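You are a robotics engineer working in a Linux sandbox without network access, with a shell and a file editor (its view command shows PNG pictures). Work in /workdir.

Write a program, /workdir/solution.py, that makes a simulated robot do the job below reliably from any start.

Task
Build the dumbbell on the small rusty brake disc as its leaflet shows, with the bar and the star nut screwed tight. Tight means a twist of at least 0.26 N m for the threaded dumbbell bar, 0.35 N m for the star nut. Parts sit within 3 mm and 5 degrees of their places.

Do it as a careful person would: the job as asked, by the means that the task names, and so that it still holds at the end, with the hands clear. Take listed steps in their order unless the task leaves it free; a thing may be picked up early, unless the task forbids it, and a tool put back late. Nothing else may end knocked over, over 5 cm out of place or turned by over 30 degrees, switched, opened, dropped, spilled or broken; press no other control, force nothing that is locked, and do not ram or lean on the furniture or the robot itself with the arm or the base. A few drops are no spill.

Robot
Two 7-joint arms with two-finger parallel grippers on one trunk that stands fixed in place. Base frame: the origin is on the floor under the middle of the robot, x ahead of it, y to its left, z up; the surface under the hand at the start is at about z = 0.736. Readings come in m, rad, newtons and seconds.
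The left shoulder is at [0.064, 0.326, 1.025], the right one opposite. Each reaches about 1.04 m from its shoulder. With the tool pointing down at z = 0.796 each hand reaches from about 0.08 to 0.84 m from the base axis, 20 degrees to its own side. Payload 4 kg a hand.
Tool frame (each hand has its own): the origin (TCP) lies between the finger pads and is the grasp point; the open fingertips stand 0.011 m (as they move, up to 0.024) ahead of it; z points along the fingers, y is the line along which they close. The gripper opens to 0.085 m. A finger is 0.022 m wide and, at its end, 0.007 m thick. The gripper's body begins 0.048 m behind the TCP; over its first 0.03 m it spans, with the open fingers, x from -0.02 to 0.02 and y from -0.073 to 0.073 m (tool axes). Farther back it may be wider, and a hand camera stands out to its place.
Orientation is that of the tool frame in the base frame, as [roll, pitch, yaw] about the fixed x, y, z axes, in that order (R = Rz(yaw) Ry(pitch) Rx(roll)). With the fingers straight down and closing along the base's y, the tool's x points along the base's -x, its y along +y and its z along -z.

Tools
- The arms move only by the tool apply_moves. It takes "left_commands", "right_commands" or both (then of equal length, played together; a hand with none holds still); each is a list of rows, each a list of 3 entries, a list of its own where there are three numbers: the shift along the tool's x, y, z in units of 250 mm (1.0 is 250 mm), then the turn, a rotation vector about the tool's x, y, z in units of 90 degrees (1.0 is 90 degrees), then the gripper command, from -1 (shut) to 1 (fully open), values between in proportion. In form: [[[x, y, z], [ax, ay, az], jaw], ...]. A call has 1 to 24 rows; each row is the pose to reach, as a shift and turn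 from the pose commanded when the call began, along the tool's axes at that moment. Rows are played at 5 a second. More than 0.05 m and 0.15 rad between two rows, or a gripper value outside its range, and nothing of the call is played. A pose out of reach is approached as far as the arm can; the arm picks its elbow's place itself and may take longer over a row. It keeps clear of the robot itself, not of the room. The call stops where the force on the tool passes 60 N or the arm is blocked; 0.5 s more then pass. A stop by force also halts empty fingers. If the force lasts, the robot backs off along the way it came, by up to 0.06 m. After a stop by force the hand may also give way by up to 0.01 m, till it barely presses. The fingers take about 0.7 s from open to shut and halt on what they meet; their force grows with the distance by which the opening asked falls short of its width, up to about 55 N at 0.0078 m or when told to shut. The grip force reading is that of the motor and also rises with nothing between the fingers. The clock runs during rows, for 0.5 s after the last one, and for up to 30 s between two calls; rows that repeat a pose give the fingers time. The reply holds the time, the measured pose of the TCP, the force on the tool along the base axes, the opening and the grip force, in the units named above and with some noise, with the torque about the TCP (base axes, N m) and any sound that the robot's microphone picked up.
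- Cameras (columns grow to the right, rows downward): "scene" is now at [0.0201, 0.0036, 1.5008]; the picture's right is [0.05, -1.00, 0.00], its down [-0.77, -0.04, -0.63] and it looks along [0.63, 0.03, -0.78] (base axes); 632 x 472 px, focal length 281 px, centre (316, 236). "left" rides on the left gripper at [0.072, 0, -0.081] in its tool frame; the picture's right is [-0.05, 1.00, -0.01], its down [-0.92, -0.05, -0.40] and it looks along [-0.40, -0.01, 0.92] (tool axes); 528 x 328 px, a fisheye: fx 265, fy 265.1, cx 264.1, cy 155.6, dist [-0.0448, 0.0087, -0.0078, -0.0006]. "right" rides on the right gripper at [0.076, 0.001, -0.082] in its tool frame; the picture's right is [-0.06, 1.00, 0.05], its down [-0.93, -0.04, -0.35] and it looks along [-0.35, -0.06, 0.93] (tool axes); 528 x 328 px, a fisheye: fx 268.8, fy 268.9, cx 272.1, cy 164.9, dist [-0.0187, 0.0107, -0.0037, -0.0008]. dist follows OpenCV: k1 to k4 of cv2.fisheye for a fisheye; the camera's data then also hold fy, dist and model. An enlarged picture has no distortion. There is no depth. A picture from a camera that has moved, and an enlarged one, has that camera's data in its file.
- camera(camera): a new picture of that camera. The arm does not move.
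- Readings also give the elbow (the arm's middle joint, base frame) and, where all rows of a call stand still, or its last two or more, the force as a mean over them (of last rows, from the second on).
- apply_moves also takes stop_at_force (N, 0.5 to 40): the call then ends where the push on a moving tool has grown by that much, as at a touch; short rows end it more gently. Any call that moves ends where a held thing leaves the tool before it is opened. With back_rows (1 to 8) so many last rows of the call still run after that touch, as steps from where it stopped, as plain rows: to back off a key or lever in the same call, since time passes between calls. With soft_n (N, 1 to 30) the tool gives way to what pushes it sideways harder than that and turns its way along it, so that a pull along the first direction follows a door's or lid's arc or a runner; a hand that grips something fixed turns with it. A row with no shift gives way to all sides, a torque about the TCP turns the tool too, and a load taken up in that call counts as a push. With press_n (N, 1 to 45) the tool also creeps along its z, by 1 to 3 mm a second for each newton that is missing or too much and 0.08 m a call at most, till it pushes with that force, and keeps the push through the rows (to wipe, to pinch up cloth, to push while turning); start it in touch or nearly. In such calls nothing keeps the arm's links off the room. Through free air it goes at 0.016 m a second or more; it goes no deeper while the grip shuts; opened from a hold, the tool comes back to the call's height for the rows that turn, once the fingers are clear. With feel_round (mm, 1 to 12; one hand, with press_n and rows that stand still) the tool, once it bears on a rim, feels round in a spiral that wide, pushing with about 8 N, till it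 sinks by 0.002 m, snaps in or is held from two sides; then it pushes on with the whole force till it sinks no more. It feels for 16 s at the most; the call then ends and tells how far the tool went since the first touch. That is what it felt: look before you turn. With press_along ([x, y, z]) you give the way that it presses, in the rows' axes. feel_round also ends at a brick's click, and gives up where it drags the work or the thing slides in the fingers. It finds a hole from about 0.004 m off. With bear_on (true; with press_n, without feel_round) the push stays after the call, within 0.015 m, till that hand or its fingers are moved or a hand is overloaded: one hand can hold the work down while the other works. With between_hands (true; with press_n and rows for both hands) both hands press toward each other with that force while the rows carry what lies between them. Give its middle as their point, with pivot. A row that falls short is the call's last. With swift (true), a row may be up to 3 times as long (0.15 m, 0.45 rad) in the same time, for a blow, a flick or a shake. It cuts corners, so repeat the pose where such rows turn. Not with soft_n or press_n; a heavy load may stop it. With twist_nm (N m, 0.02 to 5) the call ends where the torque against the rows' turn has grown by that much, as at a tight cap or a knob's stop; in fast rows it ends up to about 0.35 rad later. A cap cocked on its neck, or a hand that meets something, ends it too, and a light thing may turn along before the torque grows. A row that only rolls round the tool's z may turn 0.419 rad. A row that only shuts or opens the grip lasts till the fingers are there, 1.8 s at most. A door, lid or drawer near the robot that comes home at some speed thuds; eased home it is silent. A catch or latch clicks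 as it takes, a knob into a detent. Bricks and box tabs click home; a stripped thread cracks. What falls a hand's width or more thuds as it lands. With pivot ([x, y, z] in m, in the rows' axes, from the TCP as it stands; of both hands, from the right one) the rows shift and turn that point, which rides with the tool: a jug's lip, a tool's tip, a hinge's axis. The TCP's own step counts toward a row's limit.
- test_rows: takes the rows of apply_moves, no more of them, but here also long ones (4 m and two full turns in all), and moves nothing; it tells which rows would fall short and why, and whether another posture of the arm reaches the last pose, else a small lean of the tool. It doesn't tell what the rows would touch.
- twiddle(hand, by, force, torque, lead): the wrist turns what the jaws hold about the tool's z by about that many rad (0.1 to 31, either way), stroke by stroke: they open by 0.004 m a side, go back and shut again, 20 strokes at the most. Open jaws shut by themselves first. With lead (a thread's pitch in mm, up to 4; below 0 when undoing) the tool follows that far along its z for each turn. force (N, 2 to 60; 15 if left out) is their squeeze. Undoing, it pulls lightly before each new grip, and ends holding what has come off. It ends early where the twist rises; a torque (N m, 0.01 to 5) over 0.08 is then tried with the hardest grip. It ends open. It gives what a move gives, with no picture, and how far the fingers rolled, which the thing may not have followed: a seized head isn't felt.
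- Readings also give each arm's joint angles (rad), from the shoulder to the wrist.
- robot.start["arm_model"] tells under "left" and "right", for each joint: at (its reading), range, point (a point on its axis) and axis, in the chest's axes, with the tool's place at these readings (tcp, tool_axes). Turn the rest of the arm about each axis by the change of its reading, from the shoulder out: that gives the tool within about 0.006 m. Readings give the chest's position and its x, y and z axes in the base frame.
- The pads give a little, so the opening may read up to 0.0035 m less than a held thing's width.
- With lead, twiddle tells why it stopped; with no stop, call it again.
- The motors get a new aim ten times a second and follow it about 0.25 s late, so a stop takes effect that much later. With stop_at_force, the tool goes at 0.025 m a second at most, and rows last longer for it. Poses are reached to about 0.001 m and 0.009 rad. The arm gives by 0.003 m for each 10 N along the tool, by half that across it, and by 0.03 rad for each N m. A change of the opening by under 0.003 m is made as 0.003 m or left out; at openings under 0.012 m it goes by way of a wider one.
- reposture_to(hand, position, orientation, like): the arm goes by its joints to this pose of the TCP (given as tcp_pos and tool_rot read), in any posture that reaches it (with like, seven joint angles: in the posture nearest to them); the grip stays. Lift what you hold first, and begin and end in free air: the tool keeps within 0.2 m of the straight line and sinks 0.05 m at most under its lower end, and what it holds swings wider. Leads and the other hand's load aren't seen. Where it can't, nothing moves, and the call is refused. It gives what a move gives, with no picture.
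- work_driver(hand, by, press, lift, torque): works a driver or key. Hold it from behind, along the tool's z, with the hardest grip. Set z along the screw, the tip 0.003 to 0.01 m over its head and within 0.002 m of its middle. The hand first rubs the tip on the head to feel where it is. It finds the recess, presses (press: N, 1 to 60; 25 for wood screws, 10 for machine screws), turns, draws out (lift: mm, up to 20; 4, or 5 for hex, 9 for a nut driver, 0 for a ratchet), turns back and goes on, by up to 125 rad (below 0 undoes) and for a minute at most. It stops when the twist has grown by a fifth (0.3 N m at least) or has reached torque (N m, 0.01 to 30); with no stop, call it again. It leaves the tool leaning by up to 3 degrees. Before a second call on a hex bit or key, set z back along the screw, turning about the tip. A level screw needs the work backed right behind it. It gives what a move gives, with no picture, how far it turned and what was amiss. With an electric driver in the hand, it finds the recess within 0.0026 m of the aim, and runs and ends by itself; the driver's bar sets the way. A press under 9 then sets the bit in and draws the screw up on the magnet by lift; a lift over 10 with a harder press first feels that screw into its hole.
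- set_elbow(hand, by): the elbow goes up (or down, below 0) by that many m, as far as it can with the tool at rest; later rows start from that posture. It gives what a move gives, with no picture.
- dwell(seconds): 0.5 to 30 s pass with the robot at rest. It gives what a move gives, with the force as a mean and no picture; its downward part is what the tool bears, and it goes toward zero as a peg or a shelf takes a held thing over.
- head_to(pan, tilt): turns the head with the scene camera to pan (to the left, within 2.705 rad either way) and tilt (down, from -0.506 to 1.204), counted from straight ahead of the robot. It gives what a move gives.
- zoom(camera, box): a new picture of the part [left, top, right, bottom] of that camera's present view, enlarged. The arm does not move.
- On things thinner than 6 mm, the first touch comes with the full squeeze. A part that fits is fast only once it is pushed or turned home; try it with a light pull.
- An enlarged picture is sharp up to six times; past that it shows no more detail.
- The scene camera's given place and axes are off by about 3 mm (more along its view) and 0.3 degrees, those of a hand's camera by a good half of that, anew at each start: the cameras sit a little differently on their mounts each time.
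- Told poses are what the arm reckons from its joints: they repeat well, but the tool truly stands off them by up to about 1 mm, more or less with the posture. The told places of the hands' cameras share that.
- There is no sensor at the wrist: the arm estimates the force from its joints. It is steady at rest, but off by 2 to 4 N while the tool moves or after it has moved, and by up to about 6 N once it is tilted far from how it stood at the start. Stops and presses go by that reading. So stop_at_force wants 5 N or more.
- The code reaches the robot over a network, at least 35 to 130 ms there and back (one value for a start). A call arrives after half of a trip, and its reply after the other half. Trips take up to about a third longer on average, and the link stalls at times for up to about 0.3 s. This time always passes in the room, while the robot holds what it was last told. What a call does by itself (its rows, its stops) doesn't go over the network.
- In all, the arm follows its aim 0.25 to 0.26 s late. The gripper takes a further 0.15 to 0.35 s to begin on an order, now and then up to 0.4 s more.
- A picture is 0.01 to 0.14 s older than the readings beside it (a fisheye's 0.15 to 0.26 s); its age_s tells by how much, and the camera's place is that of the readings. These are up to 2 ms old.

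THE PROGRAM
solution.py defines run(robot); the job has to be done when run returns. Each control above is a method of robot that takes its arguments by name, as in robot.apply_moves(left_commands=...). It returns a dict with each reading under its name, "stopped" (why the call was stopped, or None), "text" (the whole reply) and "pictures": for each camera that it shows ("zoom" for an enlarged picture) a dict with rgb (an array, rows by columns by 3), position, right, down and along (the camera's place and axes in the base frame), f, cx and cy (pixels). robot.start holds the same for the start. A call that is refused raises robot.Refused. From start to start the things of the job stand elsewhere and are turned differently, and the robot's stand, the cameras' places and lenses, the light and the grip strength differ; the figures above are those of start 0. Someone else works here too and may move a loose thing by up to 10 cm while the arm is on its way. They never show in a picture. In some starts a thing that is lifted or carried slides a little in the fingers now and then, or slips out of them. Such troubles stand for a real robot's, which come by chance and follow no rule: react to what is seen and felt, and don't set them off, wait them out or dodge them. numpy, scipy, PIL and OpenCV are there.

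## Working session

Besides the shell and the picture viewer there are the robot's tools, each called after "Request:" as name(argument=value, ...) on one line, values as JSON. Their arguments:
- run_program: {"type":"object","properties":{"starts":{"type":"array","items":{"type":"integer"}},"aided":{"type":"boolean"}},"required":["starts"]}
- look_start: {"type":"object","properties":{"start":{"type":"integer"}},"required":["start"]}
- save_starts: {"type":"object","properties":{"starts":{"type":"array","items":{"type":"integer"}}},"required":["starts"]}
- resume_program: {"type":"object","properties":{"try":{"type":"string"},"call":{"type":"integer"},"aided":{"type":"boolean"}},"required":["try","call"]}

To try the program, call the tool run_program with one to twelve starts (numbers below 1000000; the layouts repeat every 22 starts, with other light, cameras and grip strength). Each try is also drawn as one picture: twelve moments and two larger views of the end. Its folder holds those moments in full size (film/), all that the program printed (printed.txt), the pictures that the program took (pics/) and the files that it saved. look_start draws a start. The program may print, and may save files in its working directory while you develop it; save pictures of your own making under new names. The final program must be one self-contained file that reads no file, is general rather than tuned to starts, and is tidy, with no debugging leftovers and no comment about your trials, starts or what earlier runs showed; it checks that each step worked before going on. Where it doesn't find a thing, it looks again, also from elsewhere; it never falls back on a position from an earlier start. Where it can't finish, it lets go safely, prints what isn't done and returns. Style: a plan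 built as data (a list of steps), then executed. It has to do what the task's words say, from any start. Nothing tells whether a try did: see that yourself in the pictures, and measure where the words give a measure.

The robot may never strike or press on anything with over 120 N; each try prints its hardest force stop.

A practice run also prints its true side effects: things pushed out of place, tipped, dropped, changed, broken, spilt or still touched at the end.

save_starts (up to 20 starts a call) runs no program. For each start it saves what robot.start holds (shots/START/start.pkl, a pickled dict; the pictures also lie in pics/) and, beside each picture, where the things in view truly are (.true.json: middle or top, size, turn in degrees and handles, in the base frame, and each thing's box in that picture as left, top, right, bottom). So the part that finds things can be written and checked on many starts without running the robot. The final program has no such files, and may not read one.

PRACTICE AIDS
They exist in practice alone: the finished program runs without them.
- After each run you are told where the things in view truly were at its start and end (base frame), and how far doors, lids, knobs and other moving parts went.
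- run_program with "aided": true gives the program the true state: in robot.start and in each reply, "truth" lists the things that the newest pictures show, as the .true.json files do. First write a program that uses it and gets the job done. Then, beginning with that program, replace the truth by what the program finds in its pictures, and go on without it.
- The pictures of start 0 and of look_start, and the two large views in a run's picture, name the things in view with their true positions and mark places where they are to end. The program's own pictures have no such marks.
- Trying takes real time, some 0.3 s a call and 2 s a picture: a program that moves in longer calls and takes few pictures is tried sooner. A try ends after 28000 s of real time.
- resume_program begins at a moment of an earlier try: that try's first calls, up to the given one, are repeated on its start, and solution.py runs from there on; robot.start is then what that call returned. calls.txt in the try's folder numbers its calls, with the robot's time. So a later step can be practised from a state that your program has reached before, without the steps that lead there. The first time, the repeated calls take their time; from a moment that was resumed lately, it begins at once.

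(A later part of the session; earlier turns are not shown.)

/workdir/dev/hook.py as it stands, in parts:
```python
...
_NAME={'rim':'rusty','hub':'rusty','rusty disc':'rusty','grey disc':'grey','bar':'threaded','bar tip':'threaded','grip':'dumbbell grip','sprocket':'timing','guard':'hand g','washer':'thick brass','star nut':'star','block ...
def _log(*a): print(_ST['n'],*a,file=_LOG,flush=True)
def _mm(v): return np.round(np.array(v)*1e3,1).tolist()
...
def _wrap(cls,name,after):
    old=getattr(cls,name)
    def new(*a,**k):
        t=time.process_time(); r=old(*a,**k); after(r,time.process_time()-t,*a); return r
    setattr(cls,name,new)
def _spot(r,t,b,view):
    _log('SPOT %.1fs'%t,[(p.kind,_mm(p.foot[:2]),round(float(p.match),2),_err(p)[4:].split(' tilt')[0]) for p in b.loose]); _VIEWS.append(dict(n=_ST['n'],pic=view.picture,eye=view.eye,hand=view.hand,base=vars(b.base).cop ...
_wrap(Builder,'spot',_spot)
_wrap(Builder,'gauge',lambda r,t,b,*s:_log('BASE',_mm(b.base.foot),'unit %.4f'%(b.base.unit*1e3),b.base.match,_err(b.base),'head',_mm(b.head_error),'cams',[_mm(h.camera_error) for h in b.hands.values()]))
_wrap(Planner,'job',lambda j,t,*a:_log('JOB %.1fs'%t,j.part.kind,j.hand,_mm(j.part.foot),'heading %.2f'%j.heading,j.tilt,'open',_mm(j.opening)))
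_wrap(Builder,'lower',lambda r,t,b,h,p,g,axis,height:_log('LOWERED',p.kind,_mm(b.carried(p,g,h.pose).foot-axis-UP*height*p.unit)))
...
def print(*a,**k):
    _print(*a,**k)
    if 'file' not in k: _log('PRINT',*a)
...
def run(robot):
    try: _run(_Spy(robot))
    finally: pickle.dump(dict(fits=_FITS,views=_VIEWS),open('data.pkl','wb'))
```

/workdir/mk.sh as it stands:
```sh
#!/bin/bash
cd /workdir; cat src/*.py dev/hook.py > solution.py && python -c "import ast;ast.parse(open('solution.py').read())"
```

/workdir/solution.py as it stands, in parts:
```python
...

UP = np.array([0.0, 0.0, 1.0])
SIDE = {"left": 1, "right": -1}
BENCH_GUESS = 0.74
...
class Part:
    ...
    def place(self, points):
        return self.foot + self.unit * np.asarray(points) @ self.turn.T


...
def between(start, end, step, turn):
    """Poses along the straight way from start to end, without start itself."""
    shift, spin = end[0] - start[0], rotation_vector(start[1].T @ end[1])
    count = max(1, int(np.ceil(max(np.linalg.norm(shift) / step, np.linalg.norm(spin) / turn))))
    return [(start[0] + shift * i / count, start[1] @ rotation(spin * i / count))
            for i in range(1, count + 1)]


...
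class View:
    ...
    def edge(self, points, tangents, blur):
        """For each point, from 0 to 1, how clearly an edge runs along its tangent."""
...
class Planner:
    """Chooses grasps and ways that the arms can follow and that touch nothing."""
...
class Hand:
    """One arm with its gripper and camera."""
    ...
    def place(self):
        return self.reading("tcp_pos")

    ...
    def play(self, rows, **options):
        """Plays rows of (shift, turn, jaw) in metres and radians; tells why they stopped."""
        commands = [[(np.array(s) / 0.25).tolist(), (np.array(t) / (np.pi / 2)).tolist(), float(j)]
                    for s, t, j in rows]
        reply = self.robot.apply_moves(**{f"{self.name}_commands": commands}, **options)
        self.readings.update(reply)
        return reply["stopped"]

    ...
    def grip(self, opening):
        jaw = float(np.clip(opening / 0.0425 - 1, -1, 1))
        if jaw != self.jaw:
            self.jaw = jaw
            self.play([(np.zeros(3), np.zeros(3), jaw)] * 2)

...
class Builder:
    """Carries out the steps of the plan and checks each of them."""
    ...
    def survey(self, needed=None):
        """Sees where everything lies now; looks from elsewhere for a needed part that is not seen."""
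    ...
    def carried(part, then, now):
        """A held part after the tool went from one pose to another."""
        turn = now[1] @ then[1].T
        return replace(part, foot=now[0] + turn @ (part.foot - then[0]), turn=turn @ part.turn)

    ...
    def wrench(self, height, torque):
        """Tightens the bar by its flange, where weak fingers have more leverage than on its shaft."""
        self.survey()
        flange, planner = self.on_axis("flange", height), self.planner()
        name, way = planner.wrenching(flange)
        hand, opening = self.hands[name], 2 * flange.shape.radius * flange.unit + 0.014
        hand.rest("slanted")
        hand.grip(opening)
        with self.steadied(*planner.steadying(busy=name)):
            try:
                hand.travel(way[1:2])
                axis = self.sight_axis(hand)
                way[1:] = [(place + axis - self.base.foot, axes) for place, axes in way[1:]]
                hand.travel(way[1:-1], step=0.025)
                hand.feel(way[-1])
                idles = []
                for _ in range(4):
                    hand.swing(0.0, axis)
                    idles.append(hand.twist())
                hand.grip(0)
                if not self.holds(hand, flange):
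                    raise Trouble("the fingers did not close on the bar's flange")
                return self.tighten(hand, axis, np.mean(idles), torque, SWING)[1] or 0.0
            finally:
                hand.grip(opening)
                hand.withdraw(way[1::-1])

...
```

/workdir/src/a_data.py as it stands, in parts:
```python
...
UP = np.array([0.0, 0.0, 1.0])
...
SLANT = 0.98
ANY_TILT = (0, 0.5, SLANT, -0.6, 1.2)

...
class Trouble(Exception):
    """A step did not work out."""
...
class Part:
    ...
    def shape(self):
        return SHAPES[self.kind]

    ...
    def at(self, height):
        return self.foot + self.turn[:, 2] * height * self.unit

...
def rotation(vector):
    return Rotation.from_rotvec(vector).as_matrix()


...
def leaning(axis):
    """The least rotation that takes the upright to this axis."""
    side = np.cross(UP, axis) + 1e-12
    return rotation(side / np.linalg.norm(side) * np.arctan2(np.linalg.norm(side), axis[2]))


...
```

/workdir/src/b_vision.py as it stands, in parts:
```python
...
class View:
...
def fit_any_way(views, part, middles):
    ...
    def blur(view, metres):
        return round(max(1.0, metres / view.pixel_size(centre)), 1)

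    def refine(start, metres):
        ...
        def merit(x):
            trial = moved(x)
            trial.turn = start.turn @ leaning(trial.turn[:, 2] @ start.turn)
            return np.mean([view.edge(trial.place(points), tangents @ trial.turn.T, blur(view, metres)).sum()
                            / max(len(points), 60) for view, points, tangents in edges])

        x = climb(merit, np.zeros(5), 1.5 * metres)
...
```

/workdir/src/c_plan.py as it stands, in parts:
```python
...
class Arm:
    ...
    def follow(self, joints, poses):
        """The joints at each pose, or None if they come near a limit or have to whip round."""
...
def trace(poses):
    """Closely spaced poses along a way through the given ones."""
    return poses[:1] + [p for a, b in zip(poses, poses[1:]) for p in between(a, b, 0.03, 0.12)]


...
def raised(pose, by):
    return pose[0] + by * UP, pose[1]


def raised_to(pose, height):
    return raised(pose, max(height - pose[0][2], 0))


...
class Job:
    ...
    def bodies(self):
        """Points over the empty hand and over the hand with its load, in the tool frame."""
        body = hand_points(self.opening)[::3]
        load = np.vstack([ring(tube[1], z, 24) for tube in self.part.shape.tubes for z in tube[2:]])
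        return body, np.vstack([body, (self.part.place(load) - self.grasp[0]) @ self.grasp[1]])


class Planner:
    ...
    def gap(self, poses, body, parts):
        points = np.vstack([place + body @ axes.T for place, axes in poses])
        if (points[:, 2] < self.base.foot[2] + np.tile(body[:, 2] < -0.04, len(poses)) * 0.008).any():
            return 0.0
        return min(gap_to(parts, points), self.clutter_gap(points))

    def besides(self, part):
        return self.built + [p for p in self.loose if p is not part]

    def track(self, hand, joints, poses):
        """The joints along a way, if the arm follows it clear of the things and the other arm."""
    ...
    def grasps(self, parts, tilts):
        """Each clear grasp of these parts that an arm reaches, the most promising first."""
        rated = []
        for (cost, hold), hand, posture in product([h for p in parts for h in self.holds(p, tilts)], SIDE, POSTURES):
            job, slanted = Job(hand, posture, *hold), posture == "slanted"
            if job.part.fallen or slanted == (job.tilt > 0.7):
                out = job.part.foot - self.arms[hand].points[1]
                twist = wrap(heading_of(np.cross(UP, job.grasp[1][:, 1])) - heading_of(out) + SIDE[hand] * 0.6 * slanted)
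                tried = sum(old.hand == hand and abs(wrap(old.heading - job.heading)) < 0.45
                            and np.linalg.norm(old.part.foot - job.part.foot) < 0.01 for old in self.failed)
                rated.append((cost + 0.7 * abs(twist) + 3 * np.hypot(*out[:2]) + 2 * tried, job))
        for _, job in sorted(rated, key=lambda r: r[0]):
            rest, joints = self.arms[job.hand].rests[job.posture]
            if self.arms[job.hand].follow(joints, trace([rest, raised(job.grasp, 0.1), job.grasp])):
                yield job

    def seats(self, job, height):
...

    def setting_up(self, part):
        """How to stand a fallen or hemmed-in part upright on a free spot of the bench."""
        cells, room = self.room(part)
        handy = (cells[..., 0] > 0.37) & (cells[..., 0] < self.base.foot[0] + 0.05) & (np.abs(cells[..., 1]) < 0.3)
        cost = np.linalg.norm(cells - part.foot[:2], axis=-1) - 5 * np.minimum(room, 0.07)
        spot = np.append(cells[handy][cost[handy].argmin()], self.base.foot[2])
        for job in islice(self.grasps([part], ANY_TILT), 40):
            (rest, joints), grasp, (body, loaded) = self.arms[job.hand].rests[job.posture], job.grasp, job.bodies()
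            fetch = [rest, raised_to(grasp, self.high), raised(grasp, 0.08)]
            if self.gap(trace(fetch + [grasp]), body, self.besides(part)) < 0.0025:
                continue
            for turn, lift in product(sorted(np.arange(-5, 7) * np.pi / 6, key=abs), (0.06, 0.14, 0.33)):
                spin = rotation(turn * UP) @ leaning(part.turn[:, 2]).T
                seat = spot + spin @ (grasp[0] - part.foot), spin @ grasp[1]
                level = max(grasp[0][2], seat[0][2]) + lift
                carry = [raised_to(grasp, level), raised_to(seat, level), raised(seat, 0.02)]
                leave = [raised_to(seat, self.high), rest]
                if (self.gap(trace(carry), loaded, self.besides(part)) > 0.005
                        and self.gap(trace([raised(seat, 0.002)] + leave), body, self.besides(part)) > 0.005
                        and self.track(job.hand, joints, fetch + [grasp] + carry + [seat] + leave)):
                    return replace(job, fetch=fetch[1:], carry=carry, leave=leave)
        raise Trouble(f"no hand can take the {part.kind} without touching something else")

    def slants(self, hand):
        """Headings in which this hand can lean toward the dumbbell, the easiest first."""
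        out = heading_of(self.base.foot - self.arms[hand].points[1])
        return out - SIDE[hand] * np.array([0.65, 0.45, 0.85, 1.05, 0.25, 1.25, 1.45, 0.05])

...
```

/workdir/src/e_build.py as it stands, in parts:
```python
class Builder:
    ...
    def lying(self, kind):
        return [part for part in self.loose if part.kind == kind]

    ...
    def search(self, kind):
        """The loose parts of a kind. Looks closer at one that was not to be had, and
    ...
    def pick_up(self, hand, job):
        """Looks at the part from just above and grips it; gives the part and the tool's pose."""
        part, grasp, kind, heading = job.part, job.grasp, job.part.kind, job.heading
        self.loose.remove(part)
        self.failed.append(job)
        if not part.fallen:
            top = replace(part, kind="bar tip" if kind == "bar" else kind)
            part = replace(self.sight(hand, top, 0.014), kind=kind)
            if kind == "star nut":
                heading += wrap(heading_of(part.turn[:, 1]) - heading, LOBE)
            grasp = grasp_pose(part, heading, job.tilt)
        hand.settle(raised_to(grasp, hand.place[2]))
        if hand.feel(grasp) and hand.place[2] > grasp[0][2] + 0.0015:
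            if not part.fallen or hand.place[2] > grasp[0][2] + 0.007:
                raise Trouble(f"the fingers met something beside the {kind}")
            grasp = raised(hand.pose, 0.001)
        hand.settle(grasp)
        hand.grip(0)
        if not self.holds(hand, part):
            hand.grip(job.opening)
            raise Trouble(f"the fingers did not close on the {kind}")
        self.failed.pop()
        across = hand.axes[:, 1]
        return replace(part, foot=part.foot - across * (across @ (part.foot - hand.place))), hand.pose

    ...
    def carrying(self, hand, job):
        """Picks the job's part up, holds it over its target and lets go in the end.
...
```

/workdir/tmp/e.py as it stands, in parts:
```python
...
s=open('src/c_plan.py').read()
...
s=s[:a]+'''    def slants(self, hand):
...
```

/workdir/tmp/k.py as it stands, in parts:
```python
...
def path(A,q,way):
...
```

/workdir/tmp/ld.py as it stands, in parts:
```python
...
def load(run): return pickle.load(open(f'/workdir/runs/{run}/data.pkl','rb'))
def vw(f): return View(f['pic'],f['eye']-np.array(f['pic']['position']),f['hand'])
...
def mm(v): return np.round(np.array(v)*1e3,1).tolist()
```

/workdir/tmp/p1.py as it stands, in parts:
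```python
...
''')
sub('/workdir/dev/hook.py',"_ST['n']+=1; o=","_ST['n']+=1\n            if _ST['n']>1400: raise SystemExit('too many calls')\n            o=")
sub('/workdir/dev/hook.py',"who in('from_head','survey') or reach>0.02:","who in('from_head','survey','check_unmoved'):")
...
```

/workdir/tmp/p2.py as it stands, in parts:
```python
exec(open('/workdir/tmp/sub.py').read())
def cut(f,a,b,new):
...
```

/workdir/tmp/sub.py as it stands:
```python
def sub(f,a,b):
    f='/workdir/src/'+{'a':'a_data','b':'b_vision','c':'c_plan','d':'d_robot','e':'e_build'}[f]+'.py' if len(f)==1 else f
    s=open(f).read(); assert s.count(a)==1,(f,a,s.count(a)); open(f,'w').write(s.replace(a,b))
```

```bash
cd /workdir && cat >> tmp/sub.py <<'E'
def cut(f,a,b,new):
    f='/workdir/src/'+{'a':'a_data','b':'b_vision','c':'c_plan','d':'d_robot','e':'e_build'}[f[0]]+'.py'; s=open(f).read(); i=s.index(a); j=s.index(b,i); open(f,'w').write(s[:i]+new+s[j:])
E
cat > tmp/p3.py <<'E'
exec(open('/workdir/tmp/sub.py').read())
sub('c','''            if self.arms[job.hand].follow(joints, trace([rest, raised(job.grasp, 0.1), job.grasp])):
                yield job
''','''            track = self.arms[job.hand].follow(joints, trace([rest, raised(job.grasp, 0.1), job.grasp]))
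            if track and self.track(job.hand, track[-1], [job.grasp]):
                yield job
''')
sub('a','ANY_TILT = (0, 0.5, SLANT, -0.6, 1.2)','ANY_TILT = (0, 0.3, -0.3, 0.6, -0.6, SLANT, -0.8, 1.2)')
cut('c','    def setting_up(self','    def slants(self','''    def free_spots(self, part):
        """Spots on the bench, well apart, that are near a part and have room for it."""
        cells, room = self.room(part)
        cost = np.linalg.norm(cells - part.foot[:2], axis=-1) - 5 * np.minimum(room, 0.07)
        cost[(cells[..., 0] < 0.37) | (cells[..., 0] > 0.66) | (np.abs(cells[..., 1]) > 0.3) | (room < 0.02)] = np.inf
        for _ in range(3):
            spot = cells.reshape(-1, 2)[cost.argmin()]
            if cost.min() < np.inf:
                yield np.append(spot, self.base.foot[2])
            cost[np.linalg.norm(cells - spot, axis=-1) < 0.13] = np.inf

    def setting_up(self, part):
        """How to stand a fallen or hemmed-in part upright on a free spot of the bench."""
        other_way_up = replace(part, foot=part.at(part.shape.height), turn=part.turn * (1, -1, -1))
        spots, turns = list(self.free_spots(part)), sorted(np.arange(-3, 5) * np.pi / 4, key=abs)
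        for job in islice(self.grasps([part] + [other_way_up] * int(part.turn[2, 2] < 0.5), ANY_TILT), 30):
            (rest, joints), grasp, (body, loaded) = self.arms[job.hand].rests[job.posture], job.grasp, job.bodies()
            for spot, turn in product(spots, turns):
                spin = rotation(turn * UP) @ leaning(job.part.turn[:, 2]).T
                seat = spot + spin @ (grasp[0] - job.part.foot), spin @ grasp[1]
                leave = [raised_to(seat, self.high), rest]
                if self.gap(trace([raised(seat, 0.002)] + leave), body, self.besides(part)) < 0.005:
                    continue
                for level in grasp[0][2] + np.array([0.07, 0.14, 0.33]):
                    carry = [raised_to(grasp, level), raised_to(seat, level), raised(seat, 0.02)]
                    if self.gap(trace(carry), loaded, self.besides(part)) > 0.005:
                        fetch = leave[:1] + carry[1::-1]
                        if (self.gap(trace([carry[0], grasp]), body, self.besides(part)) > 0.0025
                                and self.track(job.hand, joints, [rest] + fetch + [grasp] + carry + [seat] + leave)):
                            return replace(job, fetch=fetch, carry=carry, leave=leave)
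                        break
        raise Trouble(f"no hand can take the {part.kind} without touching something else")

''')
sub('e','''        self.loose.remove(part)
''','''        self.loose = [p for p in self.loose if np.linalg.norm(p.middle - part.middle) > 1e-6]
''')
E
python tmp/p3.py; (timeout 560 python tmp/pl3.py 1 grip:lie bar:lie guard:next "star nut:out" > tmp/o.txt 2>&1 & timeout 560 python tmp/pl3.py 2 sprocket:out sprocket:in guard:out guard:in washer:out sprocket:lie grip:lie; wait; cat tmp/o.txt) | grep -v "^ "
```

```text
sprocket:out lu0.98 | lu-0.3 | ru-0.3 | lu0.6 | lu0.6 | lu0.6 | lu0.6 | lu0.98 | lu0.6 | ru-0.6
sprocket:in ls0.98 | lu-0.6 | lu-0.6 | ru-0.6 | lu-0.6 | ru-0.6 | ru-0.6 | lu-0.6 | lu-0.6 | ru-0.6
guard:out lu-0.3 | lu0.6 | ru-0.3 | lu0.6 | lu-0.3 | ru0.98 | lu-0.3 | lu0.6 | lu0.6 | ru-0.3
guard:in ru0.3 | lu0.3 | ru0.3 | ru0.3 | lu0.3 | lu0.3 | lu0.3 | ru0.3 | lu0.3 | ru0.3
washer:out ru0.3 | lu0 | lu0 | FAIL[0.64 0.01]a-0.3h5 | lu0.3 | ru0.3 | ru0.3 | FAIL[ 0.68 -0.04]a-0.3h7 | FAIL[0.63 0.1 ]a0.3h10 | ru0.3
sprocket:lie FAIL[ 0.76 -0.14]a2.9h0 | rs-0.6 | rs0.98 | lu0.98 | ru0.98 | ru-0.8 | lu0.98 | ru0.98 | lu-0.6 | ru0.98
grip:lie lu-0.8 | ru-0.8 | ru1.2 | ru-0.8 | rs-0.8 | lu0.98 | FAIL[ 0.43 -0.1 ]a-0.0h0 | lu0.98 | lu0.98 | ru0.98
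grip:lie ru-0.8 | ru1.2 | ru1.2 | ru-0.8 | lu0.98 | ru0.98 | FAIL[ 0.77 -0.2 ]a1.9h0 | lu0.98 | ru-0.8 | ru0.98
bar:lie Dlu1.2 | FAIL[ 0.76 -0.2 ]a-2.1h5 | Drs1.2 10s | Dru1.2 | Dru1.2 | Dru1.2 | Dlu1.2 | FAIL[0.42 0.12]a-0.8h0 | Dru1.2 | Dlu1.2
guard:next Drs0.98 | Drs0.98 | FAIL[0.69 0.02]a-0.0h0 | FAIL[0.66 0.02]a-0.1h0 | Drs0.98 | Drs0.98 | ru0 | lu0 | lu0 | FAIL[0.68 0.02]a-0.0h9
star nut:out lu0.3 | lu0.3 | ru0.3 | FAIL[0.62 0.11]a0.8h4 | ru0.3 | FAIL[ 0.69 -0.09]a-0.5h0 | lu0.3 | lu0.3 | lu0.3 | FAIL[0.64 0.1 ]a0.7h2
```

```bash
cd /workdir && cat > tmp/p4.py <<'E'
exec(open('/workdir/tmp/sub.py').read())
H='/workdir/dev/hook.py'
sub(H,"def _spot(r,t,b,view):\n","def _spot(r,t,b,bench,likely):\n    view=bench.view\n")
sub(H,"_wrap(Planner,'job',lambda j,t,*a:_log('JOB %.1fs'%t,j.part.kind,j.hand,_mm(j.part.foot),'heading %.2f'%j.heading,j.tilt,'open',_mm(j.opening)))",
"""for _n,_tag in (('job','JOB'),('setting_up','SETUP')):
    _wrap(Planner,_n,lambda j,t,*a,tag=_tag:_log(tag+' %.1fs'%t,*([j.part.kind,j.hand,_mm(j.part.foot),'heading %.2f'%j.heading,j.tilt,j.posture,'to',_mm(j.carry[-1][0][:2])] if j else ['none'])))
_ANY=[]
def _any(r,t,views,part,middles):
    p=r[0]; c=[u for u in _ST['truth'] if u['name'].startswith(_NAME[p.kind])]; u=min(c,key=lambda u:np.linalg.norm(u['centre']-p.middle)) if c else None
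    _log('ANY %.0fs'%t,p.kind,len(middles),_mm(p.middle),'tilt %.0f'%np.degrees(np.arccos(p.turn[2,2])),[round(float(q.match),2) for q in r[::3]],u and ('err',_mm(p.middle-u['centre']),u['tilt']))
    _ANY.append(dict(n=_ST['n'],views=[dict(pic=v.picture,eye=v.eye,hand=v.hand) for v in views],part=vars(part).copy(),middles=middles,res=vars(p).copy(),truth=_ST['truth']))
_faw=fit_any_way
def fit_any_way(*a):
    t=time.process_time(); r=_faw(*a); _any(r,time.process_time()-t,*a); return r""")
sub(H,"dict(fits=_FITS,views=_VIEWS)","dict(fits=_FITS,views=_VIEWS,any=_ANY)")
sub('e','''        for _ in range(4):
            try:
                getattr''','''        for _ in range(ATTEMPTS[step["do"]]):
            try:
                getattr''')
sub('a','''
UP = np.array''','''ATTEMPTS = {"find": 4, "fit": 8, "screw": 4}

UP = np.array''')
E
python tmp/p4.py; cat > dev/drop.py <<'E'

# ---- forced drops, to practise the recovery
_DROP={}
_bring=Builder.bring
def _bring2(self,kind,height):
    if 'rng' not in _DROP:
        g=_DROP['rng']=np.random.default_rng(int(self.robot.start['pictures']['scene']['rgb'].sum())+SEED)
        _DROP['todo']=[k for k,p in CHANCE.items() if g.random()<p]; _log('PRINT todo',_DROP['todo'])
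    _DROP['b']=self; return _bring(self,kind,height)
Builder.bring=_bring2
_wrap(Builder,'pick_up',lambda r,t,b,h,job:_DROP.update(job=job,part=r[0],grasp=r[1]))
_travel=Hand.travel
def _travel2(self,way,step=0.04):
    job=_DROP.get('job')
    if step==0.03 and job.enter and job.part.kind in _DROP['todo']:
        g,b,k=_DROP['rng'],_DROP['b'],job.part.kind; _DROP['todo'].remove(k); T=trace(way)
        at=lambda pose:b.carried(_DROP['part'],_DROP['grasp'],pose).foot-b.base.foot
        if k in('bar','grip','grey disc'): _travel(self,T[:1+int(g.random()*len(T)*.6)],step)
        else:
            r=g.uniform(.055,.11) if k in('sprocket','guard') else g.uniform(.05,.075)
            T=[p for a,c in zip(T,T[1:]) for p in between(a,c,.005,.1)]
            i=next(i for i,p in enumerate(T) if np.hypot(*at(p)[:2])<r); _travel(self,T[:i:6]+[T[i]],step)
            if k in('sprocket','guard'): _travel(self,[raised(T[i],g.uniform(.05,.09)-at(T[i])[2])],step)
        _log('PRINT DROP',k,_mm(at(self.pose))); self.grip(job.opening); self.play([(np.zeros(3),np.zeros(3),self.jaw)]*5); self.grip(0)
        raise Trouble('dropped on purpose')
    return _travel(self,way,step)
Hand.travel=_travel2
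E
./mk.sh; (echo "SEED=1; CHANCE={'bar':.3,'sprocket':.6,'guard':.6,'grip':.8,'washer':.6,'star nut':.6}"; cat dev/drop.py) >> solution.py; python -m pyflakes solution.py 2>&1 | head
cat > tmp/x.py <<'E'
exec(open('/workdir/tmp/ld.py').read())
import time
# offline smoke test of search() with stored pictures
for run,n0,n1,kind in (('020_start2',118,138,'sprocket'),('020_start22',170,191,'grip'),('020_start26',18,32,'bar')):
    D=load(run); V={v['n']:v for v in D['views']}; s=int(run.split('start')[1])
    class R: start=pickle.load(open(f'shots/{s}/start.pkl','rb'))
    b=Builder(R); b.base=Part(**V[n0]['base']); b.stack=V[n0]['stack']
    Hand.park=lambda s:None
    b.overview=lambda:vw(V[n0]); b.survey(); b.overview=lambda:vw(V[n1])
    print(run,[(p.kind,mm(p.foot[:2]),round(p.match,2)) for p in b.lying(kind)])
    if kind!='bar': b.loose.remove(max(b.lying(kind),key=lambda p:p.foot[0]))
    F=[f for f in D['fits'] if f['n']>n1+(100 if kind=='sprocket' else 0) and f['part']['kind']==kind]
    b.views_of=lambda p,r:(print(' views_of',mm(p),r),[vw(F[0]),vw(F[-1])])[1]
    t=time.time(); P=b.search(kind); print([(mm(p.middle),round(p.match,2),p.fallen,p.turn[:,2].round(2)) for p in P],time.time()-t)
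    if kind!='bar' and not any(p.fallen for p in P):
        class J: part=max(P,key=lambda p:p.foot[0])
        b.failed=[J]; t=time.time(); P=b.search(kind); print([(mm(p.middle),round(p.match,2),p.fallen,p.turn[:,2].round(2)) for p in P],time.time()-t)
E
python tmp/x.py
```

```text
python3.13: No module named pyflakes
020_start2 [('sprocket', [475.1, -74.9], np.float64(0.52)), ('sprocket', [359.7, -63.2], np.float64(0.5))]
[([359.7, -63.3, 753.4], np.float64(0.49), False, array([0., 0., 1.])), ([448.6, -24.3, 753.4], np.float64(0.25), False, array([0., 0., 1.]))] 1.3377869129180908
 views_of [460.0, 5.3, 775.2] 0.09428675901248795
[([359.7, -63.3, 753.4], np.float64(0.49), False, array([0., 0., 1.])), ([600.4, 331.3, 71.4], np.float64(0.71), True, array([0.62, 0.66, 0.43]))] 9.073527574539185
020_start22 [('grip', [740.9, 51.8], np.float64(0.54))]
 views_of [644.0, -84.1, 770.0] 0.09936216588020202
[([658.9, -87.9, 751.3], np.float64(0.69), True, array([ 0.58, -0.81,  0.02]))] 17.231701612472534
020_start26 [('bar', [762.2, 58.6], np.float64(0.54))]
[([762.4, 58.5, 878.4], np.float64(0.54), False, array([0., 0., 1.]))] 1.5058717727661133
```

```bash
cd /workdir && python - <<'E'
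exec(open('/workdir/tmp/sub.py').read())
sub('b','''            return np.mean([view.edge(trial.place(points), tangents @ trial.turn.T, blur(view, metres)).sum()
                            / max(len(points), 60) for view, points, tangents in edges])
''','''            clear = [view.edge(trial.place(points), tangents @ trial.turn.T, blur(view, metres))
                     for view, points, tangents in edges]
            return np.mean([c.sum() / max(len(c), 60) for c in clear]) - 0.02 * np.sum((x / 0.008) ** 4)
''')
E
python tmp/x.py 2>&1 | head -4; cat > mkd.sh <<'E'
#!/bin/bash
cd /workdir; ./mk.sh; (echo "SEED=$1; CHANCE=$2"; cat dev/drop.py) >> solution.py
E
chmod +x mkd.sh; ./mkd.sh 1 "{'bar':.3,'sprocket':.6,'guard':.6,'grip':.8,'washer':.6,'star nut':.6}"; cd tmp && python -c "
import sys; sys.path.insert(0,'..'); import solution; print('ok')"
```

```text
020_start2 [('sprocket', [475.1, -74.9], np.float64(0.52)), ('sprocket', [359.7, -63.2], np.float64(0.5))]
[([359.7, -63.3, 753.4], np.float64(0.49), False, array([0., 0., 1.])), ([448.6, -24.3, 753.4], np.float64(0.25), False, array([0., 0., 1.]))] 1.409440279006958
 views_of [460.0, 5.3, 775.2] 0.09428675901248795
[([359.7, -63.3, 753.4], np.float64(0.49), False, array([0., 0., 1.])), ([433.3, 40.2, 800.1], np.float64(0.52), True, array([-0.86, -0.46, -0.22]))] 9.027397394180298
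ok
```

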